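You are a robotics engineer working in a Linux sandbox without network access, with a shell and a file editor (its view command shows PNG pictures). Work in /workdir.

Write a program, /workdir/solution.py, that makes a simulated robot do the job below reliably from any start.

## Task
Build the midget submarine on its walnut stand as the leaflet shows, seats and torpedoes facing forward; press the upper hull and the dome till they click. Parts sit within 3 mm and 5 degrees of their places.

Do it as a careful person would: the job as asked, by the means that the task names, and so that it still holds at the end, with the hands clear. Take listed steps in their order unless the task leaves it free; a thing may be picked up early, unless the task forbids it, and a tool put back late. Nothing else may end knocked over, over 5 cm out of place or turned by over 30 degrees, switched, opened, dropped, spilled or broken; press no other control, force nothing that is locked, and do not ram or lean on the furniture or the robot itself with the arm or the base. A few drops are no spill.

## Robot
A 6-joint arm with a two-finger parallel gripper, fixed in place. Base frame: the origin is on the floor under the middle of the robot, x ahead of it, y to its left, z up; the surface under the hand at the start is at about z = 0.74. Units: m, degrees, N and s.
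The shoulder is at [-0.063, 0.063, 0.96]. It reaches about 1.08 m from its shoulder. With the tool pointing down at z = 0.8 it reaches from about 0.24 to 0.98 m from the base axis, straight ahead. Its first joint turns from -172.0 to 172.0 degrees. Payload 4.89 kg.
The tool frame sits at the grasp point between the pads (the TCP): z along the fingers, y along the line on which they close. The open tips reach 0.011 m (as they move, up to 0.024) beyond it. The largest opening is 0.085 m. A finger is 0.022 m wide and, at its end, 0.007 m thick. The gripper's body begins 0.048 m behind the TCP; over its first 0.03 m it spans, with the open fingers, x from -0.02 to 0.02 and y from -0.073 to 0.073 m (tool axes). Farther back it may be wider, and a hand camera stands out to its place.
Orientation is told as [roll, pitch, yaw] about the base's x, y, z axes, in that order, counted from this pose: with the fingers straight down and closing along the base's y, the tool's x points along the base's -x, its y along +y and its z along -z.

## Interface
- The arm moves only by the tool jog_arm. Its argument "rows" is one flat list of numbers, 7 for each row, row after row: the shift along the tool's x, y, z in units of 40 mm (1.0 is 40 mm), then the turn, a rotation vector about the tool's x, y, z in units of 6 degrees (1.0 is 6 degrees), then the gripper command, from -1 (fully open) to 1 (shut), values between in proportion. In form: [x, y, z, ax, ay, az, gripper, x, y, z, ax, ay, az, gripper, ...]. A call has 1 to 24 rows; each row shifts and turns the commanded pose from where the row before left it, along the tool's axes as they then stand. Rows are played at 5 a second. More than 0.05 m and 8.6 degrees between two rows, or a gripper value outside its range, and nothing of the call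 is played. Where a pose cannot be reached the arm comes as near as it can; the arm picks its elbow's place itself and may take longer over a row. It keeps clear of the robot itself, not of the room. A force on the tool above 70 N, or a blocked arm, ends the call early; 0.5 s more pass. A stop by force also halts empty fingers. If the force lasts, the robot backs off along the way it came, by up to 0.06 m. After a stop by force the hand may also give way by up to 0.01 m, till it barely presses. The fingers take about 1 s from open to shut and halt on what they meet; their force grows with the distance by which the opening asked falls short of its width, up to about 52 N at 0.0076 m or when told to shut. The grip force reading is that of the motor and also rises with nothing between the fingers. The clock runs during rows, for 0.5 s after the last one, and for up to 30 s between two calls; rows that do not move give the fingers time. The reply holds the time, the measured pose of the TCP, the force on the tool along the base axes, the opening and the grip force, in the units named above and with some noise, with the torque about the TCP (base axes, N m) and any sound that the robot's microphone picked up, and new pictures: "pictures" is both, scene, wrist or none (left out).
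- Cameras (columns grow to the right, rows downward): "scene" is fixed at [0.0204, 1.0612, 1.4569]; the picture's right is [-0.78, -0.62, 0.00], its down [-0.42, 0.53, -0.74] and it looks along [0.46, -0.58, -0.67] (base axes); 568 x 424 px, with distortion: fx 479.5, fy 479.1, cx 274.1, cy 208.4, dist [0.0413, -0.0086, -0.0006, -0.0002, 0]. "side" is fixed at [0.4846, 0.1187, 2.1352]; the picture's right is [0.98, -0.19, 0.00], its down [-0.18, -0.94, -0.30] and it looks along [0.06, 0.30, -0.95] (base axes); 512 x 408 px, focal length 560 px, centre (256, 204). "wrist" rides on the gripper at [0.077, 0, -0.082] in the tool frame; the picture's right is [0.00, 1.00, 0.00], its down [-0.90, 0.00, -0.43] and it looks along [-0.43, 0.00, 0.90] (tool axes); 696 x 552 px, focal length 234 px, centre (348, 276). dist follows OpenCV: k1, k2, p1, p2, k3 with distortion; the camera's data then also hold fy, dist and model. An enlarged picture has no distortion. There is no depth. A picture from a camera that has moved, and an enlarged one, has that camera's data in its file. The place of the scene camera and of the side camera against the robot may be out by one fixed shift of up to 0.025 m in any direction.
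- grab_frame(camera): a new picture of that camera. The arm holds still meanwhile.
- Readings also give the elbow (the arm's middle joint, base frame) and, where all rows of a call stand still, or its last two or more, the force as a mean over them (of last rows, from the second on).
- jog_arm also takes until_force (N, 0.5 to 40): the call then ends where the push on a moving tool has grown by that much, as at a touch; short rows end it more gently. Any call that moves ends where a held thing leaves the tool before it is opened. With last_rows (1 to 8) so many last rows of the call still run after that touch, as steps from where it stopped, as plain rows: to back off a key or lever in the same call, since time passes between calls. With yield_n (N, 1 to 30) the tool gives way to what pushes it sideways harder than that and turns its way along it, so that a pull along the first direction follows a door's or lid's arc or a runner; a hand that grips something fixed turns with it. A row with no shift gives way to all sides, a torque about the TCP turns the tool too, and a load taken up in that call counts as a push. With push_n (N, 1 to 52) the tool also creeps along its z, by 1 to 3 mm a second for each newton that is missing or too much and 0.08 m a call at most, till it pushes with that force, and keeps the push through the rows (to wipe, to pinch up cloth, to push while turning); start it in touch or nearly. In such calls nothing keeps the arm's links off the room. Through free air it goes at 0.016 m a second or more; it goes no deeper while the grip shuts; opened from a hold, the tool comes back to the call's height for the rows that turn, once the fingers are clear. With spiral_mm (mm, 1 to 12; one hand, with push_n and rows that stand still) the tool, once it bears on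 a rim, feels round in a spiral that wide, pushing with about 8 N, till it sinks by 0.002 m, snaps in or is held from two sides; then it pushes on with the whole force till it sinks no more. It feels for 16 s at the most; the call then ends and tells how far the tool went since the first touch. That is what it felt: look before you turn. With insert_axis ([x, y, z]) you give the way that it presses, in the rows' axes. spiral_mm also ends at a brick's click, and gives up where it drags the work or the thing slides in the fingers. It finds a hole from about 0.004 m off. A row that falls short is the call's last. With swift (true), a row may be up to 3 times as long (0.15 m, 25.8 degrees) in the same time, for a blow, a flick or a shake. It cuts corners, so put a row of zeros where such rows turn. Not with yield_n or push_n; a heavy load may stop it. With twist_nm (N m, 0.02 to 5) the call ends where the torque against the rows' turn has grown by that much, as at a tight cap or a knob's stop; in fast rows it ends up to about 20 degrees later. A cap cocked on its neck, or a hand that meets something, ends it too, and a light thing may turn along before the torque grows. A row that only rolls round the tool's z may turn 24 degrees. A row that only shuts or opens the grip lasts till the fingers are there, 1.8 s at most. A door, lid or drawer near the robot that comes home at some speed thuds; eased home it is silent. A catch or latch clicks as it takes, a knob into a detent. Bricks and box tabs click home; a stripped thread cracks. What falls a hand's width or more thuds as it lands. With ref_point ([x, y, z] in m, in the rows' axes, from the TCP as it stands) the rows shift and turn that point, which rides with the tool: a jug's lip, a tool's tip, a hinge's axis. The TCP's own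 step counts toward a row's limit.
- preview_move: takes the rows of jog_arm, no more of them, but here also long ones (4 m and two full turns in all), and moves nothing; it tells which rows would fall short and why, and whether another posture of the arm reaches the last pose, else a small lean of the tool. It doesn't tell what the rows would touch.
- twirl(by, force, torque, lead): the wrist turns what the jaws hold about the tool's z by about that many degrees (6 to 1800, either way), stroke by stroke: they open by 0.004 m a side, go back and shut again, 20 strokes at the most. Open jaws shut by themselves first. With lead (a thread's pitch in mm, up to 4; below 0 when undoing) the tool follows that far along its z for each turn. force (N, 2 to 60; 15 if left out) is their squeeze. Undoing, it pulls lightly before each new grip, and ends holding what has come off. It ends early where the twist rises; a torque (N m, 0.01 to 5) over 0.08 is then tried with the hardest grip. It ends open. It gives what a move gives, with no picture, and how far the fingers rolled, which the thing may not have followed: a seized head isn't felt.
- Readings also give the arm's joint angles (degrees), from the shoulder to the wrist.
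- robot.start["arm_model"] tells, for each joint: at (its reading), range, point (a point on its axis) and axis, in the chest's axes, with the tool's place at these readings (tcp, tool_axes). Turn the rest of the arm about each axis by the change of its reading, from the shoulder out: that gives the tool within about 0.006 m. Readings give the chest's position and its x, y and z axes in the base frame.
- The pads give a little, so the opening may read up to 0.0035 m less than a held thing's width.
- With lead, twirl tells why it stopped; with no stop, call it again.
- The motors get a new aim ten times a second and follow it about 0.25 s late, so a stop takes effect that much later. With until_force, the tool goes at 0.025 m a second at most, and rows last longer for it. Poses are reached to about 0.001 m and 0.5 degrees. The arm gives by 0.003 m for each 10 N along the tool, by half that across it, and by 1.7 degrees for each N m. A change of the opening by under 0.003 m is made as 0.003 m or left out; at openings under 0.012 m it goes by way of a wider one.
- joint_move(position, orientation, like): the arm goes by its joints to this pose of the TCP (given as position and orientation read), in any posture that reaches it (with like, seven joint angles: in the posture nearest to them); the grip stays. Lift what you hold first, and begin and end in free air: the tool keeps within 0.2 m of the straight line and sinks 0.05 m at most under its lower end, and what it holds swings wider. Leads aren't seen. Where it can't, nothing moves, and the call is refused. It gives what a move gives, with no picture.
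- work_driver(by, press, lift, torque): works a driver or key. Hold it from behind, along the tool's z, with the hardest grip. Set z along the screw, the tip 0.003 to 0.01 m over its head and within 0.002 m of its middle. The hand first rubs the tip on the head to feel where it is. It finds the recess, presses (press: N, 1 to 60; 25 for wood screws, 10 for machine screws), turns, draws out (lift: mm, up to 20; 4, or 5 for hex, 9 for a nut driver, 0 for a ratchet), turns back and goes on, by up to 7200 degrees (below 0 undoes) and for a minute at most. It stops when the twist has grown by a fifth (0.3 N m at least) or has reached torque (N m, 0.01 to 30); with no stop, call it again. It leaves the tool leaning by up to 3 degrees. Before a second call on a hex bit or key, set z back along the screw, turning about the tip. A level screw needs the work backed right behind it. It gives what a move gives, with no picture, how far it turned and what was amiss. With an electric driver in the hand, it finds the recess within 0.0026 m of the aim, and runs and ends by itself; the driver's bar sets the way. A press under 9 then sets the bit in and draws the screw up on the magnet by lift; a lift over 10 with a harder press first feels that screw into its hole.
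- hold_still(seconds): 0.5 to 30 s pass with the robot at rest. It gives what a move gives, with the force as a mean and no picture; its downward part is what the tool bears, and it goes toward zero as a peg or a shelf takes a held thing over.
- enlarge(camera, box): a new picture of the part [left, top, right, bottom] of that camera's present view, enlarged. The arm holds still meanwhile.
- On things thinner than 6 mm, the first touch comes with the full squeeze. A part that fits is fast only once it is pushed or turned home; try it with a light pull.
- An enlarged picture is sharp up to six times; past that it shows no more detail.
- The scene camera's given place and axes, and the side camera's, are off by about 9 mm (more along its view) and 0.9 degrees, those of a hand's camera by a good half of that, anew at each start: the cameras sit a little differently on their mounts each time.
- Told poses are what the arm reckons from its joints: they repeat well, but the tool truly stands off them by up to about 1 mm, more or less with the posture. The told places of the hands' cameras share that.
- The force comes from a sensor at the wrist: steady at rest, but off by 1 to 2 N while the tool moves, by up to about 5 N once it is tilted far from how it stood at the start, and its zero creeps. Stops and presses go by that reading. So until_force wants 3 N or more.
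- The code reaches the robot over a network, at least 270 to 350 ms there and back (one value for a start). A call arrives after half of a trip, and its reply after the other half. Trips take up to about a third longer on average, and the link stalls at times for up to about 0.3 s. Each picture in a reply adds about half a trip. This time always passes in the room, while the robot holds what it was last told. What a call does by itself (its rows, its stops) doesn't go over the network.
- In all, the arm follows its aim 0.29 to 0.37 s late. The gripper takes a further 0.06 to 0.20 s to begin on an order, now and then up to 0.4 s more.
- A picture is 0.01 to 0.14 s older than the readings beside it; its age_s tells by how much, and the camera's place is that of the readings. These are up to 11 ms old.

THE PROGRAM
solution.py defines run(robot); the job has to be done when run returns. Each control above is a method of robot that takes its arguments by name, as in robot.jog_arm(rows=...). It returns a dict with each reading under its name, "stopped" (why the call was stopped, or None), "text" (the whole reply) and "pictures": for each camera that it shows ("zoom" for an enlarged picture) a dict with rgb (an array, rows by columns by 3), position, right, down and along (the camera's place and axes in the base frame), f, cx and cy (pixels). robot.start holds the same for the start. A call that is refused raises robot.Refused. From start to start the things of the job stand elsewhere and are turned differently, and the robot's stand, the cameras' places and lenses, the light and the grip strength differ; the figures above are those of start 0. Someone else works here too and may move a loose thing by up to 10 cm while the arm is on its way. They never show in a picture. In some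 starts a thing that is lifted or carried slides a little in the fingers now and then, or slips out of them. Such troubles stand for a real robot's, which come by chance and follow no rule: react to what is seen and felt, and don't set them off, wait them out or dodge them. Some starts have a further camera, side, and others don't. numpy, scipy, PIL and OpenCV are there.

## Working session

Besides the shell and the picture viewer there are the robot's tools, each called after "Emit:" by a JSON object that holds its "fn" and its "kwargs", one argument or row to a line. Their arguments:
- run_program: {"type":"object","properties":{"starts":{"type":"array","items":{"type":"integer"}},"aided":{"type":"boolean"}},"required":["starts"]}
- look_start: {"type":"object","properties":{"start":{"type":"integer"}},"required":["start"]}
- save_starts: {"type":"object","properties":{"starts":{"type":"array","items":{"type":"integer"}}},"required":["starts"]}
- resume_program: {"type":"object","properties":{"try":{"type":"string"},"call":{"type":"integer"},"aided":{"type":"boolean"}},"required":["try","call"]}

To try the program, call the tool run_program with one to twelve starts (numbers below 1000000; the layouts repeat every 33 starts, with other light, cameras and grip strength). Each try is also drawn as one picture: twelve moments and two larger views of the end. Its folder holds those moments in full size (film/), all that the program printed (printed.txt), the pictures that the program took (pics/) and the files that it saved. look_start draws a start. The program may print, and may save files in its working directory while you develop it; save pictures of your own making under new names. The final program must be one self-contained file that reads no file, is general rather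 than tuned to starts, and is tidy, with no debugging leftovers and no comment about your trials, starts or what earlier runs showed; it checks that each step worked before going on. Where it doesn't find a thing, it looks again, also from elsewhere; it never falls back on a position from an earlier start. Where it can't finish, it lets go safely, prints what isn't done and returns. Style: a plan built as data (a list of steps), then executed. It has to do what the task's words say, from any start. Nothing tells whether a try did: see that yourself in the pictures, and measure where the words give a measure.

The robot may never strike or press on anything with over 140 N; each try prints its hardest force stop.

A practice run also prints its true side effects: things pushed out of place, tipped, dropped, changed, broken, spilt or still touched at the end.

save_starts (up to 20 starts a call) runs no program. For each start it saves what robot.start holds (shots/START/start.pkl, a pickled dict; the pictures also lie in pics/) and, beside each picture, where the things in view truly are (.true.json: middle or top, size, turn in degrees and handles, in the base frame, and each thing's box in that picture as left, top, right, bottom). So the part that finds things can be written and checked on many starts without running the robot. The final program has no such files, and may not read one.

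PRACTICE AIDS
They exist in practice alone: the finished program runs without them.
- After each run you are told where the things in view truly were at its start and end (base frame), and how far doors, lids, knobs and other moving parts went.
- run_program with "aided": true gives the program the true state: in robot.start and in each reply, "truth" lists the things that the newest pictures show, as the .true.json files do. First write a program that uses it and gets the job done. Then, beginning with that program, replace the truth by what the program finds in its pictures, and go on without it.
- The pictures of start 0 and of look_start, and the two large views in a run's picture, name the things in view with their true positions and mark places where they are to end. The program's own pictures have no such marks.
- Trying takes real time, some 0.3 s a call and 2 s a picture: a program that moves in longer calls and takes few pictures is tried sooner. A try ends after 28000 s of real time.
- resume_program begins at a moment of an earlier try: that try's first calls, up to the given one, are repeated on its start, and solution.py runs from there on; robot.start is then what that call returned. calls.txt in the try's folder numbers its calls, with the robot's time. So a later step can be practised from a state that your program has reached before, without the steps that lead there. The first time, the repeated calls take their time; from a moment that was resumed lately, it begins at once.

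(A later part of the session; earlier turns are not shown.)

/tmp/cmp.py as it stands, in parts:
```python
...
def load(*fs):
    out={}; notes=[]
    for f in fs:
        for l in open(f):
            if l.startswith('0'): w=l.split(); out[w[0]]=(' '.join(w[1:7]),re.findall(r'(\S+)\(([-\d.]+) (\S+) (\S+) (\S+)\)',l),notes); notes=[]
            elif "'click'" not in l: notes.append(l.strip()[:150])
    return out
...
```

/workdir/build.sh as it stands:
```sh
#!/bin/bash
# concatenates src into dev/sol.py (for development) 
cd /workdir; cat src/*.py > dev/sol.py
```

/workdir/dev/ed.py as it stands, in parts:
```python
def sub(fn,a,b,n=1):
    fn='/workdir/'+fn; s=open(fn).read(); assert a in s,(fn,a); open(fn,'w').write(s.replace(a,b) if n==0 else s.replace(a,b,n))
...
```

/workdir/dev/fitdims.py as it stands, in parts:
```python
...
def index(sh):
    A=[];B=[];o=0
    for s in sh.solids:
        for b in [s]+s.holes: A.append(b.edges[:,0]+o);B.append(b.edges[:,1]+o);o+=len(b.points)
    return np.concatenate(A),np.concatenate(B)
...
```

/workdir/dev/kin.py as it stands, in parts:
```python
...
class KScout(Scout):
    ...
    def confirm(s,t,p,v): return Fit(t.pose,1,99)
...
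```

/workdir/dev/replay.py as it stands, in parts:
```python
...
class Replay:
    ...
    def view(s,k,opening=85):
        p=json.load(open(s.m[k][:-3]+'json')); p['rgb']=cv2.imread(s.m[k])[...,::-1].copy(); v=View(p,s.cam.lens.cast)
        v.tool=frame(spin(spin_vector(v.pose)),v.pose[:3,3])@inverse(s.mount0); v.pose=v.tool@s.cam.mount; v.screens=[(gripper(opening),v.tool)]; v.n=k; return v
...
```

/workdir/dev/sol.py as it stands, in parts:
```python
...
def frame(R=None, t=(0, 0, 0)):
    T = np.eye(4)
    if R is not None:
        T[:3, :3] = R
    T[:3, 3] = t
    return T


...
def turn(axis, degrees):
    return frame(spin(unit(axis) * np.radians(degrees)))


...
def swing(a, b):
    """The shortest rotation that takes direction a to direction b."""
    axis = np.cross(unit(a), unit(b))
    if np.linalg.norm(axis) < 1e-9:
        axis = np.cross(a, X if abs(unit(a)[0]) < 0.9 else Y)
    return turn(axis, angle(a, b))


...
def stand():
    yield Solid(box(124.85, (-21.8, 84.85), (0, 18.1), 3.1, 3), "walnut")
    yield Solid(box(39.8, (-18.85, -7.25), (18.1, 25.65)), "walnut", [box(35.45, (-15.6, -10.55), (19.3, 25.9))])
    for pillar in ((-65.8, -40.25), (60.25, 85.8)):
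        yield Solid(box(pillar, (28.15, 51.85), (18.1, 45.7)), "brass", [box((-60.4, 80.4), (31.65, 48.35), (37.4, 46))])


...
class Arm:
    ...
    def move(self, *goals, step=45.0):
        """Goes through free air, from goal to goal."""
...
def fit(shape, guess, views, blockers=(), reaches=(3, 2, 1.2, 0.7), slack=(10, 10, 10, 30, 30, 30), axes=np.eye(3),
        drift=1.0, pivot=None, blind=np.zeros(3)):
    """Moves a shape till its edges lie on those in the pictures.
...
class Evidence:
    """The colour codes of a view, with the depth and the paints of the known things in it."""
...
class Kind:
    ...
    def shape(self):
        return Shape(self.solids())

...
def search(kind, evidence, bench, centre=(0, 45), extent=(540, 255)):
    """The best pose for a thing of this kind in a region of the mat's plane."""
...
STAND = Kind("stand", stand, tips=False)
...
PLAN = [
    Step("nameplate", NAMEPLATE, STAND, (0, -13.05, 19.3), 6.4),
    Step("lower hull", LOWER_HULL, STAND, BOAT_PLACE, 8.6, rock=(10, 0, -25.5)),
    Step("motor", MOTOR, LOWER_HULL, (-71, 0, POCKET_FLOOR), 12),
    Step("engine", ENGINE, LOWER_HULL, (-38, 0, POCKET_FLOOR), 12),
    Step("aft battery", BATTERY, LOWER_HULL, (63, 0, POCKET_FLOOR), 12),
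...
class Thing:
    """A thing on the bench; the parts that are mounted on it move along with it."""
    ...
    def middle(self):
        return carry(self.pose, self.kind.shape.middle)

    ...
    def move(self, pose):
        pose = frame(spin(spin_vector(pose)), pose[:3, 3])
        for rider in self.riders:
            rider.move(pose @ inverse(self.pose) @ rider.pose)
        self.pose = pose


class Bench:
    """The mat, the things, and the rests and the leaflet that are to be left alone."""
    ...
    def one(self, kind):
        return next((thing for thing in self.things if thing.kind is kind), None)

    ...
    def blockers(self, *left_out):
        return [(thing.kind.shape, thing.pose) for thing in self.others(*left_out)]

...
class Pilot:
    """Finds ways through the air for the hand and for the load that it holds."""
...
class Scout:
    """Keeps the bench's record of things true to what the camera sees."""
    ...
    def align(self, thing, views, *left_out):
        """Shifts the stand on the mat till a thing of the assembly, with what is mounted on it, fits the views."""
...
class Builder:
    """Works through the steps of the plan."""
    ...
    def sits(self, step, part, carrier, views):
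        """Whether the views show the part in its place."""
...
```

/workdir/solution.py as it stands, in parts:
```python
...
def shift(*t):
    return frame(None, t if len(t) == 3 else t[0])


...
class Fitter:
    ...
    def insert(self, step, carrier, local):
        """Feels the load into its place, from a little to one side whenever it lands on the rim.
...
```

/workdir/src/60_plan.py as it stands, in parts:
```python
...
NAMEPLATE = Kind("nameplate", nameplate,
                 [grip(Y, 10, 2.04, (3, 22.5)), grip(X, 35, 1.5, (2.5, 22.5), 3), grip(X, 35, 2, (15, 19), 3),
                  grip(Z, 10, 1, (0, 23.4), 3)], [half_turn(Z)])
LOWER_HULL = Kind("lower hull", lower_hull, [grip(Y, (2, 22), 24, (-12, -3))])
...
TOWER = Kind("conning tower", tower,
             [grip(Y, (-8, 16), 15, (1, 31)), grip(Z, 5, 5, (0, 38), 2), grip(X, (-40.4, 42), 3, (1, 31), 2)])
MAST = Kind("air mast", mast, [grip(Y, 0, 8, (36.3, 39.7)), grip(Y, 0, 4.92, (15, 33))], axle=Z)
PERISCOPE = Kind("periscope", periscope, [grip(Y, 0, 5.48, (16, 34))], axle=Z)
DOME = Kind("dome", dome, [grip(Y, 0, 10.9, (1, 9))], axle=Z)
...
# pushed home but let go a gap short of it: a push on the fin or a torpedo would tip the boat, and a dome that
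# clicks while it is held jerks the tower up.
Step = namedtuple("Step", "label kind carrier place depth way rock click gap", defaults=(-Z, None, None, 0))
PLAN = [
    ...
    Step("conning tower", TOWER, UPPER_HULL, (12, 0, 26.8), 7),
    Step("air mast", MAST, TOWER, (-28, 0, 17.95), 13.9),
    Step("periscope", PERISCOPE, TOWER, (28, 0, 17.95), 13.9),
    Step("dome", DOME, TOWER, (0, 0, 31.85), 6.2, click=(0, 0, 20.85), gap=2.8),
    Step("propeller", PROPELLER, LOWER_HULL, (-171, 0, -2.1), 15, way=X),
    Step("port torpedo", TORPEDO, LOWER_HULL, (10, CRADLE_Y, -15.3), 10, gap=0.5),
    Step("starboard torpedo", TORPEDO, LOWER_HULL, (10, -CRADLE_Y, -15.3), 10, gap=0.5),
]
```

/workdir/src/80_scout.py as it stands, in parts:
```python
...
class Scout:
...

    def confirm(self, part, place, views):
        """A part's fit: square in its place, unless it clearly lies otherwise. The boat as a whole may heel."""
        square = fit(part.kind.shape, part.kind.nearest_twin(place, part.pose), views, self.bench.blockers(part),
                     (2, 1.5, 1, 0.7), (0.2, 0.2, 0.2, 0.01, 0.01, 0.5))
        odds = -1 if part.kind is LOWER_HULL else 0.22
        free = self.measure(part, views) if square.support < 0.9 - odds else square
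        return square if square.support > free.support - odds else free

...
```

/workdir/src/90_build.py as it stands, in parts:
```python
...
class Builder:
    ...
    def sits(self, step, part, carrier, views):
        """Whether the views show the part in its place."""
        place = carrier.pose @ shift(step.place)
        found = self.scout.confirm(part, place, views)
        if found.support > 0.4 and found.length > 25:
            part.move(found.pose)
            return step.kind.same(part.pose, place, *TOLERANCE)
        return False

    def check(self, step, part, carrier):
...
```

```bash
cd /workdir; cat src/85_hands.py; cat dev/replay.py; cat dev/kin.py
```

```text
# ---------------------------------------------------------------- taking and placing

SQUEEZE = 8.0
TOUCH, LIGHT_TOUCH = 5.0, 3.8
PULL, WEDGE_FORCE, CLICK_FORCE = 8.0, 28.0, 56.0
TRIES = [0.55 * np.sqrt(k) * np.array([np.cos(2.4 * k), np.sin(2.4 * k), 0]) for k in range(12)]
# The cradle arms clasp the pillars without any play. So the arms of one side go down beside the pillars
# and bear on them while the others are lowered: (across, up, roll in degrees) from the first touch.
ROCKING = ((-1, 2.4, 2), (-1, -1.3, 2), (3, -1.3, 2), (3, -2.6, 2), (3, -2.6, -1), (0, -2.6, 0))


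class Fitter:
    """Takes parts and puts them in their places."""

    def __init__(self, scout):
        self.scout, self.pilot, self.bench, self.arm = scout, scout.pilot, scout.bench, scout.arm

    def take(self, thing, plan):
        arm, back, makeshift = self.arm, shift(0, 0, -HOVER), plan.goal is None
        thing.pose = plan.source
        arm.set_opening(plan.opening)
        self.pilot.travel(thing.pose @ plan.hold @ back)
        with contextlib.suppress(*[Trouble] * (makeshift or not self.scout.in_view(thing))):
            self.scout.sight(thing, padded(thing.points, 10))
        tool = thing.pose @ plan.hold
        arm.settle(tool @ back, tool[:3, 2], np.zeros((1, 3)), min(0.9, (plan.opening - plan.width) / 6))
        if arm.feel(tool, TOUCH, 5) and (tool - arm.pose)[:3, 3] @ tool[:3, 2] > max(plan.spare - 2, 1.2):
            self.miss(tool, "the fingers met something on their way")
        arm.set_opening(0 if makeshift else plan.width - SQUEEZE)
        if not min(plan.width - 2.5, 2.5 if makeshift else 99) < arm.opening < plan.width + 1.5:
            self.miss(tool, "the fingers did not close on it")
        off = inverse(tool) @ arm.pose
        self.bench.things.remove(thing)
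        arm.load, arm.hold = thing, plan.hold @ shift(off[0, 3], 0, off[2, 3]) @ frame(spin(spin_vector(off) * Y))
        if arm.feel(self.lift_off([Z, -tool[:3, 2]] if makeshift else [Z]), PULL, 4):
            self.let_go(plan.opening)
            self.miss(tool, "it is stuck")

    def miss(self, tool, reason):
        """Gives up taking a part with the tool in this pose."""
        self.bench.misses.append(tool)
        raise Trouble(reason)

    def lift_off(self, ways):
        """A pose up to a finger's length along one of the ways, where the hand and its load have the most room."""
        poses = np.array([shift(way * length) @ self.arm.aim for way in ways for length in range(6, 29, 2)])
        gaps = self.pilot.gaps(poses, 8).reshape(len(ways), -1)
        worth = gaps.round() + 3 * np.minimum.accumulate(np.minimum(gaps + 1, 0), 1)
        return poses[np.argmax(worth + np.linspace(0, 0.5, gaps.shape[1]))]

    def carry_aside(self, thing, plan):
        self.take(thing, plan)
        if plan.goal is None:
            self.put_back()
        else:
            self.set_down(plan.goal, plan.release)

    def stand_off(self, tool, way, least):
        """How far back along the way the hand and its load are clear of everything."""
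        distances = least + np.arange(0, 60, 3.0)
        poses = np.array([shift(-way * distance) @ tool for distance in distances])
        return distances[np.argmax(np.minimum(self.pilot.gaps(poses, 8), 7.5) + 99 * self.arm.linkage.reaches(poses, 2))]

    def insert(self, step, carrier, local):
        """Feels the load into its place, from a little to one side whenever it lands on the rim.

        A load that twice stops at the same depth in its guide is home, too: it has slid in the fingers.
        """
        arm, corners, clicks, stops = self.arm, self.arm.load.kind.outermost, self.arm.clicks, []
        way = carrier.pose[:3, :3] @ step.way
        ahead = corners @ local[:3, :3].T @ step.way
        leading = corners[ahead > ahead.max() - step.depth - 0.5]
        back = shift(-way * self.stand_off(carrier.pose @ local @ arm.hold, way, step.depth + 7))
        self.pilot.travel(back @ carrier.pose @ local @ arm.hold)
        for k, offset in enumerate(TRIES):
            if k % 3 == 0:
                if self.scout.sight_load(k / len(TRIES)):
                    self.check_hold(carrier.pose @ local, way)
                self.scout.sight(carrier, padded(carry(carrier.pose @ local, corners), 25))
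            tool = shift(carry(swing(Z, way), offset)) @ carrier.pose @ local @ arm.hold
            arm.settle(back @ tool, way, carry(inverse(arm.hold), 0.6 * leading + 0.4 * leading.mean(0)),
                       0.35 + np.ptp(leading, axis=0).max() / 1200)
            short = self.seat(step, tool, way)
            home = (short < 5 or arm.clicks > clicks) if step.click else short < 2
            if home or any(abs(short - stop) < 0.8 for stop in stops):
                return
            stops += [short] * int(short < min(step.depth - 2.5, 7) and not step.rock)
            if arm.feel(back @ tool, PULL, 4):
                return
        raise Trouble("it does not go into its place")

    def seat(self, step, tool, way):
        """Lowers the load and, if it has entered its guide, pushes it home; returns by how much it stays short."""
        def short(pose):
            return (tool - pose)[:3, 3] @ way

        arm, free = self.arm, self.arm.force
        arm.feel(shift(way * (-step.gap or 4)) @ tool, LIGHT_TOUCH if step.gap else TOUCH, 1.5)
        if short(arm.pose) > step.depth - 2.5 or step.gap:
            return short(arm.pose)
        for side in SIDES * 2 if step.rock else ():
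            top = short(arm.pose)
            self.rock(step.rock, side)
            if short(arm.press(way, 12, free, 3)) < max(top - 0.6, 1):
                arm.press(way, WEDGE_FORCE, free, 3)
                return 0.0
        return short(arm.press(way, 9, free, short(arm.pose) + 1.5))

    def rock(self, pivot, side):
        arm, poses = self.arm, [self.arm.aim]
        for across, up, roll in ROCKING:
            goal = arm.load_pose @ shift(0, side * across, up) @ about(pivot, turn(X, side * roll)) @ arm.hold
            poses += arm.line(poses[-1], goal, 0.7, 0.5) + [goal]
        arm.play(poses[1:], rest=1)

    def point_at(self, *spots):
        """Brings the shut fingers over the easiest of some spots; returns the tool's pose that touches it."""
        arm, over = self.arm, shift(0, 0, 12)
        tools = np.array([spot @ turn(Z, yaw) @ frame(DOWN) @ shift(0, 0, -tip_depth(0))
                          for spot in spots for yaw in (0, 90, 180, 270)])
        joints = arm.linkage.solve(np.r_[[arm.pose], tools])[0]
        room = np.minimum(self.pilot.gaps(over @ tools, 10, 2), self.pilot.gaps(shift(0, 0, 4) @ tools, 10, 2) + 6)
        tool = tools[np.argmax(room + 99 * arm.linkage.reaches(over @ tools) - np.abs(joints[1:] - joints[0]).max(1) / 400)]
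        self.pilot.travel(self.pilot.raised(tool, self.bench.top() + 15))
        arm.set_opening(0)
        self.pilot.travel(over @ tool)
        arm.settle(over @ tool, -Z, np.zeros((1, 3)), 0.6)
        return tool

    def click(self, spot):
        """Presses down at a spot till it clicks."""
        arm, tool = self.arm, self.point_at(spot)
        free = arm.force
        if arm.feel(shift(0, 0, -8) @ tool, TOUCH, 1.5):
            arm.press(-Z, CLICK_FORCE, free, 8)
        arm.move(shift(0, 0, 25) @ arm.aim, step=12)

    def right(self, hull):
        """Brings a boat that heels over back onto an even keel, by a push on its higher cradle or torpedo."""
        arm, rise = self.arm, hull.pose[2, 1]
        side = np.sign(rise)
        laden = any(side * carry(inverse(hull.pose), rider.middle)[1] > 40 for rider in hull.riders)
        x, y, radius = (10, CRADLE_Y, 9.08) if laden else (60, CRADLE_Y + 11, 1.5)
        axle = hull.pose @ shift(x, side * y, -15.3)
        tool = self.point_at(*(axle @ turn(X, -side * lean) @ shift(0, 0, radius) for lean in (10, 15, 22)))
        arm.feel(shift(0, 0, -(y + 6) * abs(rise)) @ tool, 20, 1)
        arm.move(arm.aim @ shift(0, 0, -20), step=10)

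    def rate_hold(self, poses, way=-Z):
        """What it would cost to set the load into each pose, held as it is."""
        arm = self.arm
        holds = Holds(*map(np.array, ([arm.hold], [arm.opening], [-1.0], [-1.0], [0.0], [0.0])))
        return rate_holds(self.bench, arm.linkage, arm.load, holds, poses, RELEASE, way).cost[:, 0]

    def check_hold(self, goal, way):
        if self.rate_hold(goal[None], way)[0] == np.inf:
            raise Trouble("it has slid too far in the fingers")

    def set_down(self, goal, opening):
        arm, above = self.arm, shift(0, 0, 20)
        self.pilot.travel(above @ goal @ arm.hold)
        with contextlib.suppress(Trouble):
            self.scout.sight_load()
        if not arm.feel(shift(0, 0, -6) @ goal @ arm.hold, LIGHT_TOUCH, 2):
            arm.feel(shift(0, 0, -25) @ arm.aim, LIGHT_TOUCH, 2)
        self.let_go(opening)

    def put_back(self):
        """Lays the load on a free spot or where it was taken from, or else straight down."""
        arm, load, opening = self.arm, self.arm.load, self.arm.opening + 6
        places = lay_bys(self.bench, load, steady_downs(load.kind)) + lay_bys(self.bench, load, [-arm.load_pose[2, :3]])
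        costs = [np.minimum(self.rate_hold(poses), 99) + 0.3 * k for k, poses in enumerate(places)]
        places, costs = places + [load.pose[None]], costs + [np.array([20])]
        for k in np.argsort([cost.min() for cost in costs]):
            with contextlib.suppress(Trouble):
                if arm.load:
                    self.set_down(places[k][costs[k].argmin()], opening)
        if arm.load:
            arm.feel(shift(0, 0, -400) @ arm.aim, LIGHT_TOUCH, 5)
            self.let_go(opening)

    def let_go(self, opening):
        arm, thing = self.arm, self.arm.load
        thing.pose, arm.load = arm.load_pose, None
        self.bench.things.append(thing)
        arm.set_opening(opening)
        backs = along_z(np.tile(arm.aim, (9, 1, 1)), -np.linspace(HOVER, 0, 9))
        arm.move(backs[np.argmax(np.r_[arm.linkage.reaches(backs[:-1], 2), True])], step=8)

    def withdraw(self):
        """Empties the hand and takes it out from among the things."""
        arm = self.arm
        if arm.load:
            self.put_back()
        elif self.pilot.gaps(arm.pose[None], 10)[0] < 10:
            arm.set_opening(max(arm.asked, arm.opening + 5))
            arm.feel(arm.aim @ shift(0, 0, -HOVER), 15, 5)
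"""views of a standalone run, by call number"""
from kin import *
import json
class Replay:
    def __init__(s,run,shot):
        s.d=f'/workdir/runs/{run}'; calls=[l.split() for l in open(s.d+'/calls.txt')]
        num=lambda f:int(f.split('/')[-1].split('_')[0])
        fs=sorted(glob.glob(s.d+'/pics/*_zoom.png'),key=num); s.en=[int(c[0]) for c in calls if c[3]=='enlarge']; s.m=dict(zip(s.en[::-1],fs[::-1]))
        st=pickle.load(open(f'/workdir/shots/{shot}/start.pkl','rb'))
        class R: start=st; n=0
        s.arm=KArm(R); s.cam=KCam(s.arm); s.st=st
        s.mount0=inverse(s.arm.pose)@s.cam.lens.pose
        wide,close=[s.view(k) for k in s.en[0:16:2]],[s.view(k) for k in s.en[1:16:2]]
        s.cam.mount,s.mat=calibrate(wide,close,rough_mat([View(p) for p in st['pictures'].values()]))
    def view(s,k,opening=85):
        p=json.load(open(s.m[k][:-3]+'json')); p['rgb']=cv2.imread(s.m[k])[...,::-1].copy(); v=View(p,s.cam.lens.cast)
        v.tool=frame(spin(spin_vector(v.pose)),v.pose[:3,3])@inverse(s.mount0); v.pose=v.tool@s.cam.mount; v.screens=[(gripper(opening),v.tool)]; v.n=k; return v
    def views(s,a,b): return [s.view(k) for k in s.en if a<=k<=b]
"""kinematic dry run of the whole plan from a checkpoint, no vision, no physics"""
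from wrap import *
import glob
def state(run,n=None):
    run=f'/workdir/runs/{run}'
    if n is None: n=min(int(f.split('ck')[-1][:-4]) for f in glob.glob(f'{run}/ck*.pkl'))
    d=pickle.load(open(f'{run}/ck{n}.pkl','rb')); st=pickle.load(open(f'{run}/start.pkl','rb'))
    class R: start=st; n=0
    return KArm(R),load_bench(d['bench']),d
class KArm(Arm):
    rows=0; worst=99
    def play(s,poses,rest=0,**o):
        s.rows+=len(poses)+rest+4
        if len(poses):
            if not s.linkage.reaches(np.array(poses),0).all(): print('     !! unreachable rows',traceback.extract_stack(limit=3)[0].name)
            if getattr(s,'bench',None) and traceback.extract_stack(limit=3)[0].name in('travel','click','right','let_go'): s.audit([s.pose]+list(poses))
            s.pose=s.aim=poses[-1]
        s.opening=max(s.asked,getattr(s,'width',0))
    def audit(s,poses):
        P=[between(A,B,k) for A,B in zip(poses,poses[1:]) for k in np.arange(1,9)/8]; worst=(99,)
        for i,T in enumerate(P):
            op=round(max(s.asked,getattr(s,'width',0)) if s.load or i>32 else s.opening+(s.asked-s.opening)*i/32)
            for t in s.bench.things:
                if np.linalg.norm(t.middle-T[:3,3])<t.kind.shape.radius+150: worst=min(worst,(gripper(op).clearance(carry(inverse(T)@t.pose,t.kind.fine_skin),4).min(),t.kind.name,i,len(P),op))
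        if worst[0]<.7: print('     !! close',worst,[f.name for f in traceback.extract_stack(limit=6)[:-2]])
    def settle(s,goal,*a): s.play([goal])
    def press(s,*a): return s.pose
    def feel(s,goal,force,step):
        f=sys._getframe(1).f_code.co_name
        if f=='set_down': s.play(s.line(s.aim,shift(0,0,6)@goal,step)); return True
        s.play(s.line(s.aim,goal,step)); return f=='click'
class KCam(Camera):
    def frame_up(s,*a): pass
class KScout(Scout):
    def examine(s,t): s.close_ups(t.points,2,t)
    def sight(s,t,*a):
        if not s.arm.load and not s.in_view(t): print("     hidden",t.kind.name)
    def sight_load(s,*a): return False
    def measure(s,t,v): return Fit(t.pose,1,99)
    def confirm(s,t,p,v): return Fit(t.pose,1,99)
    def align(s,*a): pass
    def take_stock(s,*a): pass
    def uncover(s,p): s.close_ups(p,3)
class KFit(Fitter):
    def take(s,thing,plan):
        s.log.append('%s%s(%.1f %d>%d w%d/%d)'%(thing.kind.name,'' if plan.final else '*',plan.cost,angle((plan.source@plan.hold)[:3,2],-Z),-1 if plan.goal is None else angle((plan.goal@plan.hold)[:3,2],-Z),plan.width,plan.opening)) if plan.cost>s.show or not plan.final else 0
        s.arm.width=plan.width; Fitter.take(s,thing,plan)
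        if os.environ.get('V'): print('   ',thing.kind.name,'to',plan.goal is not None and (carry(inverse(s.bench.mat)@plan.goal,thing.kind.shape.middle).round(),(inverse(s.bench.mat)@plan.goal)[:3,0].round(2),'lean %d'%angle(plan.goal[:3,2],Z)),'tip',carry(plan.hold,(0,0,tip_depth(plan.width))).round(1))
    def seat(s,step,tool,*a): s.arm.pose=s.arm.aim=tool; return 0.
    def let_go(s,o): s.arm.width=0; Fitter.let_go(s,o)
    def click(s,*a): Fitter.click(s,*a); s.arm.clicks+=1; return True
def dry(run,n=None,show=1.5,edit=None):
    arm,bench,d=state(run,n); cam=KCam(arm); cam.mount=d['mount']; b=Builder(KScout(cam,Pilot(arm,bench))); b.fitter=KFit(b.scout); b.fitter.log=[]; b.fitter.show=show
    b.done={k:bench.things[i] for k,i in (d['extra'] or {}).items()}; b.surveyed=True; sol.TRIES_PER_STEP=5; t=time.process_time()
    if edit: edit(bench)
    if os.environ.get('AUDIT'): arm.bench=bench
    b.build(); print(run,'left',len(b.left()),'rows %ds cpu %ds'%(arm.rows/5,time.process_time()-t),' '.join(b.fitter.log)); return b
if __name__=='__main__':
    for r in sys.argv[1:]: dry(r)
```

```bash
cd /workdir; cat dev/ed.py; grep -n "confirm" dev/*.py | grep -v "solution\|sol.py" | head; cat dev/t23.py; cat dev/t25.py; ls -d runs/*/ | while read d; do ls $d/ck*.pkl >/dev/null 2>&1 && echo -n "$(basename $d) "; done
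```

```text
def sub(fn,a,b,n=1):
    fn='/workdir/'+fn; s=open(fn).read(); assert a in s,(fn,a); open(fn,'w').write(s.replace(a,b) if n==0 else s.replace(a,b,n))
def cut(fn,a,b,new):
    """replace from marker a up to (not including) marker b; b=None: to the end"""
    fn='/workdir/'+fn; s=open(fn).read(); i=s.index(a); j=len(s) if b is None else s.index(b,i+1); open(fn,'w').write(s[:i]+new+s[j:])
dev/kin.py:40:    def confirm(s,t,p,v): return Fit(t.pose,1,99)
dev/t10.py:11:    sc.align(st,views); p=sc.bench.one(NAMEPLATE); p.pose=st.pose@shift(PLAN[0].place); sc.confirm(p,p.pose,views); print(time.time()-t)
dev/wrap.py:65:_cf=Scout.confirm
dev/wrap.py:75:    with open('fits.pkl','ab') as fh: pickle.dump(dict(name='confirm',kind=part.kind.name,guess=place,pose=r.pose,views=[v.n for v in views],bench=[(t.kind.name,t.pose) for t in self.bench.things]),fh)
dev/wrap.py:77:Scout.confirm=cf
"""dry run of many checkpoints; prints every hold (cost, tilts, closing yaw against the boat)"""
from kin import *
import kin
def take(s,thing,plan):
    st=s.bench.one(STAND).pose; y='-' if plan.goal is None else '%d'%min(a:=angle((plan.goal@plan.hold)[:3,1],st[:3,1]),180-a)
    s.log.append('%s%s(%.1f %d>%d y%s w%d)'%(thing.kind.name[:7].replace(' ',''),'' if plan.final else '*',plan.cost,angle((plan.source@plan.hold)[:3,2],-Z),-1 if plan.goal is None else angle((plan.goal@plan.hold)[:3,2],-Z),y,plan.width))
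    s.arm.width=plan.width; Fitter.take(s,thing,plan)
KFit.take=take
for r in sys.argv[1:]: dry(r); sys.stdout.flush()
"""dry run of one step from checkpoints: t25.py run:ck ..."""
from kin import *
for a in sys.argv[1:]:
    run,n=a.split(':'); arm,bench,d=state(run,int(n)); PL=sol.PLAN[:]; sol.PLAN[:]=PL[:len(d['extra'] or {})+1]; dry(run,int(n),-1); sol.PLAN[:]=PL
009_start9 014_start9 017_start9 019_start9 020_start9 021_start9 023_start9 025_start1 025_start23 025_start5 025_start9 026_start0 026_start1 026_start13 026_start23 026_start7 026_start9 027_start1 027_start12 027_start13 027_start23 027_start27 027_start4 027_start5 027_start7 028_start3300 028_start3302 028_start3303 028_start3308 028_start3310 028_start3314 028_start3317 028_start3322 028_start3326 029_start3300 029_start3302 029_start3303 029_start3306 029_start3317 029_start3322 029_start3326 029_start3329 030_start3311 030_start3315 030_start3316 030_start3318 030_start3319 030_start3320 030_start3321 030_start3324 031_start3319 034_start3339 034_start3341 034_start3344 034_start3346 034_start3347 034_start3349 034_start3352 034_start3353 035_start3333 035_start3336 035_start3344 035_start3345 035_start3346 035_start3349 035_start3352 035_start3353 036_start3333 036_start3336 036_start3344 036_start3345 036_start3346 036_start3349 036_start3352 036_start3353 037_start3349 038_start6008 038_start6011 038_start6014 038_start6017 038_start6020 038_start6023 038_start6026 038_start6029 
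```

```bash
cd /workdir; sed -n 60,78p dev/wrap.py; python - <<'E'
import sys; sys.path.insert(0,'dev')
from ed import *
sub('src/60_plan.py','''    Step("air mast", MAST, TOWER, (-28, 0, 17.95), 13.9),
    Step("periscope", PERISCOPE, TOWER, (28, 0, 17.95), 13.9),
    Step("dome", DOME, TOWER, (0, 0, 31.85), 6.2, click=(0, 0, 20.85), gap=2.8),
''','''    Step("dome", DOME, TOWER, (0, 0, 31.85), 6.2, click=(0, 0, 20.85), gap=2.8),
    Step("air mast", MAST, TOWER, (-28, 0, 17.95), 13.9),
    Step("periscope", PERISCOPE, TOWER, (28, 0, 17.95), 13.9),
''')
sub('src/60_plan.py','''# clicks while it is held jerks the tower up.
''','''# clicks while it is held jerks the tower up. The leaflet has the dome and the masts in one step; the dome goes
# first, since its click may throw a loose mast out.
''')
sub('src/80_scout.py','''    def confirm(self, part, place, views):
        """A part's fit: square in its place, unless it clearly lies otherwise. The boat as a whole may heel."""
''','''    def confirm(self, part, place, views, odds):
        """A part's fit: square in its place, unless a free fit is better by the odds."""
''')
sub('src/80_scout.py','''        odds = -1 if part.kind is LOWER_HULL else 0.22
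''','')
sub('src/90_build.py','''        """Whether the views show the part in its place."""
        place = carrier.pose @ shift(step.place)
        found = self.scout.confirm(part, place, views)
''','''        """Whether the views show the part in its place.

        The boat as a whole may heel, and in its shadow the nameplate's border is plainer than its edges.
        """
        place = carrier.pose @ shift(step.place)
        shaded = step.kind is NAMEPLATE and LOWER_HULL.name in self.done
        found = self.scout.confirm(part, place, views, -1 if step.kind is LOWER_HULL else 0.5 if shaded else 0.22)
''')
sub('dev/kin.py','def confirm(s,t,p,v):','def confirm(s,t,p,v,o):')
E
```

```text
        setattr(sol,fn,fit2)
        try: return f(self,*a,**k)
        finally: setattr(sol,fn,inner)
    setattr(cls,name,g)
for n,fn in (('sight','fit'),('measure','best_fit'),('align','best_fit')): logged(Scout,n,fn)
_cf=Scout.confirm
def cf(self,part,place,views):
    f0=sol.fit; out=[]
    def f(*a,**k):
        r=f0(*a,**k)
        if not out: out.append(r); print('    square %s #%s: %s sup %.2f len %d'%(part.kind.name,views[-1].n,rel(a[1],r.pose),r.support,r.length))
        return r
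    sol.fit=f
    try: r=_cf(self,part,place,views)
    finally: sol.fit=f0
    with open('fits.pkl','ab') as fh: pickle.dump(dict(name='confirm',kind=part.kind.name,guess=place,pose=r.pose,views=[v.n for v in views],bench=[(t.kind.name,t.pose) for t in self.bench.things]),fh)
    print('  RESULT',part.kind.name,'square' if r is out[0] else 'FREE',rel(place,part.kind.nearest_twin(r.pose,place)),'%.2f/%d'%(r.support,r.length)); return r
Scout.confirm=cf
_sl=Scout.sight_load
```

```bash
cd /workdir; sed -i 's/def cf(self,part,place,views):/def cf(self,part,place,views,odds):/; s/try: r=_cf(self,part,place,views)/try: r=_cf(self,part,place,views,odds)/' dev/wrap.py; ./build.sh; ls shots | tr '\n' ' '; cd dev; OMP_NUM_THREADS=1 timeout 500 python t33.py | grep -v align; ls ../shots/5020 ../shots/5020/pics; python -c "
import json,glob
for f in glob.glob('../shots/5020/**/*wrist.true.json',recursive=True)+glob.glob('../shots/5020/**/*scene.true.json',recursive=True): print(open(f).read()[:700])"
```

```text
0 1 10 11 12 13 14 15 16 17 18 19 2 20 21 22 23 24 25 26 27 28 29 3 30 31 32 4 5 5015 5020 6 7 8 9     measure lower hull #808: t[ 0.17  0.21 -0.29] r[ 0.02 -0.09  0.01] sup 0.74 len 682
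hull vs stand t[ 0.17  0.21 -0.29] r[ 0.02 -0.09  0.01]
wide
    square nameplate #808: t[-0.    0.15  0.05] r[-0.  -0.   0.1] sup 0.41 len 19
    measure nameplate #808: t[2.   1.2  0.39] r[-3.12  1.84  0.76] sup 0.90 len 38
  RESULT nameplate FREE t[2.   1.2  0.39] r[-3.12  1.84  0.76] 0.90/38
False
close 810
    square nameplate #812: t[-0.05  0.34  0.36] r[-0.   0.  -0.2] sup 0.62 len 140
    measure nameplate #812: t[-0.85  3.84  0.53] r[-1.73  0.68  0.58] sup 0.85 len 174
  RESULT nameplate FREE t[-0.85  3.84  0.53] r[-1.73  0.68  0.58] 0.85/174
False
close 1510
    square nameplate #1512: t[ 0.03  0.02 -0.03] r[ 0.    0.   -0.04] sup 0.46 len 158
    measure nameplate #1512: t[-0.2   0.35  4.25] r[-7.55  0.02 -0.03] sup 0.92 len 171
  RESULT nameplate FREE t[-0.2   0.35  4.25] r[-7.55  0.02 -0.03] 0.92/171
False
close 1514
    square nameplate #1516: t[ 0.01  0.34 -0.08] r[-0.   -0.   -0.01] sup 0.59 len 139
    measure nameplate #1516: t[-0.03 -2.53 -0.49] r[-17.82  -0.51  -0.53] sup 0.90 len 96
  RESULT nameplate FREE t[-0.03 -2.53 -0.49] r[-17.82  -0.51  -0.53] 0.90/96
False
../shots/5020:
pics
start.pkl

../shots/5020/pics:
000_scene.json
000_scene.png
000_scene.true.json
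000_side.json
000_side.png
000_side.true.json
000_wrist.json
000_wrist.png
000_wrist.true.json
{"time_s": 0.0, "things": [{"name": "lower hull", "centre": [0.305, 0.564, 0.77], "size": [0.346, 0.119, 0.041], "yaw": -45.0, "tilt": 0, "foot_top_z": [0.75, 0.791], "box": [250, 291, 374, 393]}, {"name": "blue electric motor", "centre": [0.438, 0.697, 0.764], "size": [0.023, 0.025, 0.029], "yaw": 148.0, "tilt": 0, "foot_top_z": [0.75, 0.779], "box": [363, 378, 379, 396]}, {"name": "green diesel engine", "centre": [0.329, 0.736, 0.764], "size": [0.035, 0.025, 0.028], "yaw": 131.0, "tilt": 0, "foot_top_z": [0.75, 0.778], "box": [381, 338, 404, 361]}, {"name": "cream bulkhead", "centre": [0.447, 0.793, 0.766], "size": [0.004, 0.039, 0.032], "yaw": -45.0, "tilt": 0, "foot_top_z": [0.75, 0.782]
{"time_s": 0.0, "things": [{"name": "lower hull", "centre": [0.305, 0.564, 0.77], "size": [0.346, 0.119, 0.041], "yaw": -45.0, "tilt": 0, "foot_top_z": [0.75, 0.791], "box": [277, 250, 369, 427]}, {"name": "blue electric motor", "centre": [0.438, 0.697, 0.764], "size": [0.023, 0.025, 0.029], "yaw": 148.0, "tilt": 0, "foot_top_z": [0.75, 0.779], "box": [212, 283, 230, 304]}, {"name": "green diesel engine", "centre": [0.329, 0.736, 0.764], "size": [0.035, 0.025, 0.028], "yaw": 131.0, "tilt": 0, "foot_top_z": [0.75, 0.778], "box": [202, 343, 229, 374]}, {"name": "cream bulkhead", "centre": [0.447, 0.793, 0.766], "size": [0.004, 0.039, 0.032], "yaw": -45.0, "tilt": 0, "foot_top_z": [0.75, 0.782]
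```

Emit:
{"fn": "save_starts", "kwargs": {
  "starts": [5016,5017,5018,5019,5021,5022,5023,5024,5025,5026,5027,5028,5029,5030,5048]
}}

```text
shots/5016: start.pkl, pics/000_scene.true.json, pics/000_wrist.true.json, pics/000_side.true.json
shots/5017: start.pkl, pics/000_scene.true.json, pics/000_wrist.true.json, pics/000_side.true.json
shots/5018: start.pkl, pics/000_scene.true.json, pics/000_wrist.true.json, pics/000_side.true.json
shots/5019: start.pkl, pics/000_scene.true.json, pics/000_wrist.true.json, pics/000_side.true.json
shots/5021: start.pkl, pics/000_scene.true.json, pics/000_wrist.true.json, pics/000_side.true.json
shots/5022: start.pkl, pics/000_scene.true.json, pics/000_wrist.true.json, pics/000_side.true.json
shots/5023: start.pkl, pics/000_scene.true.json, pics/000_wrist.true.json, pics/000_side.true.json
shots/5024: start.pkl, pics/000_scene.true.json, pics/000_wrist.true.json, pics/000_side.true.json
shots/5025: start.pkl, pics/000_scene.true.json, pics/000_wrist.true.json, pics/000_side.true.json
shots/5026: start.pkl, pics/000_scene.true.json, pics/000_wrist.true.json, pics/000_side.true.json
shots/5027: start.pkl, pics/000_scene.true.json, pics/000_wrist.true.json, pics/000_side.true.json
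shots/5028: start.pkl, pics/000_scene.true.json, pics/000_wrist.true.json, pics/000_side.true.json
shots/5029: start.pkl, pics/000_scene.true.json, pics/000_wrist.true.json, pics/000_side.true.json
shots/5030: start.pkl, pics/000_scene.true.json, pics/000_wrist.true.json, pics/000_side.true.json
shots/5048: start.pkl, pics/000_scene.true.json, pics/000_wrist.true.json, pics/000_side.true.json
```

```bash
cd /workdir/dev; cat > t34.py <<'E'
"""nameplate: square support when absent (first survey) and when under the finished boat"""
from replay import *
import io
for run in sys.argv[1:]:
    n=int(run.split('start')[1]); r=Replay(run,n)
    th=[t for f in glob.glob(f'/workdir/shots/{n}/pics/*.true.json') for t in json.load(open(f))['things'] if 'stand' in t['name']][0]
    bench=Bench(r.mat); stand=Thing(STAND,shift(*(np.array(th['centre'][:2])*1000),r.mat[2,3])@turn(Z,th['yaw'] if abs(th['yaw']+45)<90 else th['yaw']-180))
    stand.pose=stand.pose@shift(-STAND.shape.middle[0],-STAND.shape.middle[1],0); bench.things=[stand]
    sc=Scout(r.cam,Pilot(r.arm,bench)); B=Builder(sc)
    def aimed(k,p):
        j=json.load(open(r.m[k][:-3]+'json')); d=p-np.array(j['position'])*1000; a=np.array(j['along']); return np.linalg.norm(d-a*(d@a))
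    ks=[k for k in r.en[36:70] if k in r.m and aimed(k,stand.middle)<25][:3]; V=[r.view(k) for k in ks]
    with contextlib.redirect_stdout(io.StringIO()):
        sc.align(stand,V); P=stand.pose@shift(PLAN[0].place)
        a=[fit(NAMEPLATE.shape,P,vv,bench.blockers(),(2,1.5,1,.7),(.2,.2,.2,.01,.01,.5)) for vv in (V,V[:2],V[1:])]
    out='%s absent %s %s |'%(run,ks,' '.join('%.2f/%d'%(f.support,f.length) for f in a))
    for st in PLAN:
        c=bench.one(st.carrier); t=Thing(st.kind,c.pose@shift(st.place)); t.carrier=c; c.riders.append(t); bench.things.append(t); B.done[st.label]=t
    np_=B.done['nameplate']; mid=np.concatenate([t.points for t in stand.family]); mid=(mid.min(0)+mid.max(0))/2
    wide=[k for k in r.en[-40:] if k in r.m and aimed(k,mid)<25][-4:]; close=[k for k in r.en[-40:] if k in r.m and k>wide[-1] and aimed(k,np_.middle)<14][:2]
    for name,ks in (('wide',wide),('close',close)):
        if len(ks)<2: continue
        V=[r.view(k) for k in ks]
        with contextlib.redirect_stdout(io.StringIO()):
            with contextlib.suppress(Trouble): sc.align(stand,V)
            P=stand.pose@shift(PLAN[0].place); np_.move(P); f=fit(NAMEPLATE.shape,P,V,bench.blockers(np_),(2,1.5,1,.7),(.2,.2,.2,.01,.01,.5)); ok=B.sits(PLAN[0],np_,stand,V); np_.move(P)
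        out+=' %s %.2f/%d %s'%(name,f.support,f.length,ok)
    print(out); sys.stdout.flush()
E
R=$(cd ../runs; ls -d 043_* 044_*); (OMP_NUM_THREADS=1 timeout 560 python t34.py $(echo $R | cut -d' ' -f1-8) > /tmp/o1 2>&1 &  OMP_NUM_THREADS=1 timeout 560 python t34.py $(echo $R | cut -d' ' -f9-16) > /tmp/o2 2>&1; wait); cat /tmp/o1 /tmp/o2
```

```text
Traceback (most recent call last):
  File "/workdir/dev/t34.py", line 6, in <module>
    th=[t for f in glob.glob(f'/workdir/shots/{n}/pics/*.true.json') for t in json.load(open(f))['things'] if 'stand' in t['name']][0]
       ~~~~~~~~~~~~~~~~~~~~~~~~~~~~~~~~~~~~~~~~~~~~~~~~~~~~~~~~~~~~~~~~~~~~~~~~~~~~~~~~~~~~~~~~~~~~~~~~~~~~~~~~~~~~~~~~~~~~~~~~~~~~^^^
IndexError: list index out of range
Traceback (most recent call last):
  File "/workdir/dev/t34.py", line 6, in <module>
    th=[t for f in glob.glob(f'/workdir/shots/{n}/pics/*.true.json') for t in json.load(open(f))['things'] if 'stand' in t['name']][0]
       ~~~~~~~~~~~~~~~~~~~~~~~~~~~~~~~~~~~~~~~~~~~~~~~~~~~~~~~~~~~~~~~~~~~~~~~~~~~~~~~~~~~~~~~~~~~~~~~~~~~~~~~~~~~~~~~~~~~~~~~~~~~~^^^
IndexError: list index out of range
```

```bash
cd /workdir/dev; python -c "
import json,glob
for t in json.load(open('../shots/5020/pics/000_side.true.json'))['things']: print(t['name'],t['centre'],t['size'],t['yaw'])"; grep -n "def search" -A28 ../src/55_search.py
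```

```text
lower hull [0.305, 0.564, 0.77] [0.346, 0.119, 0.041] -45.0
blue electric motor [0.438, 0.697, 0.764] [0.023, 0.025, 0.029] 148.0
green diesel engine [0.329, 0.736, 0.764] [0.035, 0.025, 0.028] 131.0
cream bulkhead [0.447, 0.793, 0.766] [0.004, 0.039, 0.032] -45.0
crew seat [0.535, 0.651, 0.764] [0.021, 0.025, 0.029] 36.0
red battery bank [0.397, 0.656, 0.762] [0.027, 0.025, 0.025] 43.0
cream bulkhead [0.397, 0.843, 0.766] [0.004, 0.039, 0.032] -45.0
crew seat [0.374, 0.759, 0.764] [0.021, 0.025, 0.029] -110.0
red battery bank [0.367, 0.873, 0.762] [0.027, 0.025, 0.025] 37.0
conning tower [0.672, 0.285, 0.769] [0.083, 0.03, 0.038] -45.0
silver periscope [0.779, 0.355, 0.785] [0.011, 0.011, 0.07] -45.0
black air mast [0.886, 0.326, 0.762] [0.016, 0.016, 0.044] 22.0
bow casing [0.716, 0.36, 0.756] [0.062, 0.018, 0.013] 170.0
tail fin [0.706, 0.223, 0.767] [0.028, 0.013, 0.034] 66.0
ring propeller [0.491, 0.435, 0.764] [0.012, 0.03, 0.029] -102.0
red-nosed torpedo [0.549, 0.692, 0.765] [0.202, 0.017, 0.017] -45.0
304:def search(kind, evidence, bench, centre=(0, 45), extent=(540, 255)):
305-    """The best pose for a thing of this kind in a region of the mat's plane."""
306-    scale = np.clip(kind.shape.radius / 20, 1, 3)
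307-    schedule = [(6 * scale, 120), (4 * scale, 80), (3 * scale, 60), (2 * scale, 40), (2, 30), (1.5, 24), (1, 20)]
308-    guesses = climb(kind, *scatter(kind, evidence, bench, centre, extent, 4000), evidence, bench, schedule)
309-    best = max((judge(kind, guess, evidence, bench) for guess in guesses[:6]), key=lambda find: find.worth)
310-    return disambiguate(kind, best, evidence, bench)
311-
312-
313-def disambiguate(kind, best, evidence, bench, thorough=False):
314-    """Tries the other ways round in which a thing would fill about the same room."""
315-    size, middle = kind.shape.high - kind.shape.low, kind.shape.middle
316-    poses = []
317-    for R in QUARTER_TURNS:
318-        pose = best.pose @ about(kind.balance, frame(R))
319-        alike = np.abs(np.log(np.abs(R) @ size / size)).max() < 0.4 and (kind.tips or R[2, 2] > 0.5)
320-        if alike and not any(kind.same(pose, other, 99, 10) for other in poses):
321-            poses.append(pose)
322-    evidence = best_views(kind, best.pose, evidence, 6)
323-    scale = np.clip(kind.shape.radius / 40, 1, 3)
324-    turns, middles = np.array([p[:3, :3] for p in poses]), np.array([carry(p, middle) for p in poses])
325-    guesses = climb(kind, turns, middles, evidence, bench, [(step * scale, 30) for step in (3, 2, 1.5, 1, 0.7)])
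326-    guesses = guesses[:5] + (poses if thorough or not kind.small else [])
327-    return max([best] + [judge(kind, guess, evidence, bench) for guess in guesses], key=lambda find: find.worth)
```

```bash
cd /workdir/dev; python - <<'E'
s=open('t34.py').read()
i=s.index("    th=[t for"); j=s.index("    sc=Scout")
s=s[:i]+"""    bench=Bench(r.mat)
    with contextlib.redirect_stdout(io.StringIO()): p=search(STAND,[Evidence(r.view(k),r.mat) for k in r.en[16:36]],bench).pose
    stand=Thing(STAND,shift(*p[:2,3],r.mat[2,3])@swing(p[:3,2],Z)@frame(p[:3,:3])); bench.things=[stand]
"""+s[j:]
open('t34.py','w').write(s)
E
R=$(cd ../runs; ls -d 043_* 044_*); (OMP_NUM_THREADS=1 timeout 560 python t34.py $(echo $R | cut -d' ' -f1-8) > /tmp/o1 2>&1 &  OMP_NUM_THREADS=1 timeout 560 python t34.py $(echo $R | cut -d' ' -f9-16) > /tmp/o2 2>&1; wait); cat /tmp/o1 /tmp/o2
```

```text
043_start5016 absent [56, 58, 60] 0.14/157 0.20/153 0.04/167 | wide 0.78/38 True
043_start5018 absent [56, 58, 60] 0.15/157 0.20/153 0.06/167 | wide 0.49/39 True
043_start5021 absent [56, 58, 60] 0.16/156 0.21/152 0.07/165 | wide 0.82/38 True
043_start5024 absent [56, 58, 61] 0.25/162 0.37/158 0.16/173 | wide 0.77/38 True
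043_start5025 absent [56, 58, 61] 0.35/162 0.36/166 0.28/167 | wide 0.65/55 True close 0.85/162 True
043_start5027 absent [56, 58, 61] 0.34/162 0.38/166 0.32/168 | wide 0.88/38 True
043_start5030 absent [56, 58, 61] 0.23/162 0.33/167 0.16/167 | wide 0.62/55 True close 0.75/165 True
043_start5048 absent [56, 58, 61] 0.17/162 0.32/167 0.32/167 | wide 0.83/55 True close 0.80/156 True
044_start5017 absent [56, 58, 60] 0.12/157 0.15/153 0.04/167 | wide 0.53/37 True
044_start5019 absent [56, 58, 61] 0.33/164 0.37/167 0.28/168 | wide 0.61/55 True
044_start5020 absent [56, 58, 60] 0.16/158 0.22/153 0.05/168 | wide 0.62/39 True close 0.46/158 True
044_start5022 absent [56, 58, 60] 0.18/157 0.23/153 0.07/167 | wide 0.81/22 False close 0.86/163 True
044_start5023 absent [56, 58, 61] 0.21/161 0.29/157 0.19/172 | wide 0.61/55 True close 0.66/116 True
044_start5026 absent [56, 58, 60] 0.14/155 0.19/150 0.03/165 | wide 0.69/55 True close 0.86/139 True
044_start5028 absent [56, 58, 60] 0.16/157 0.22/153 0.05/167 | wide 0.63/55 True close 0.66/162 True
044_start5029 absent [56, 58, 60] 0.18/156 0.22/152 0.08/166 | wide 0.65/55 True
```

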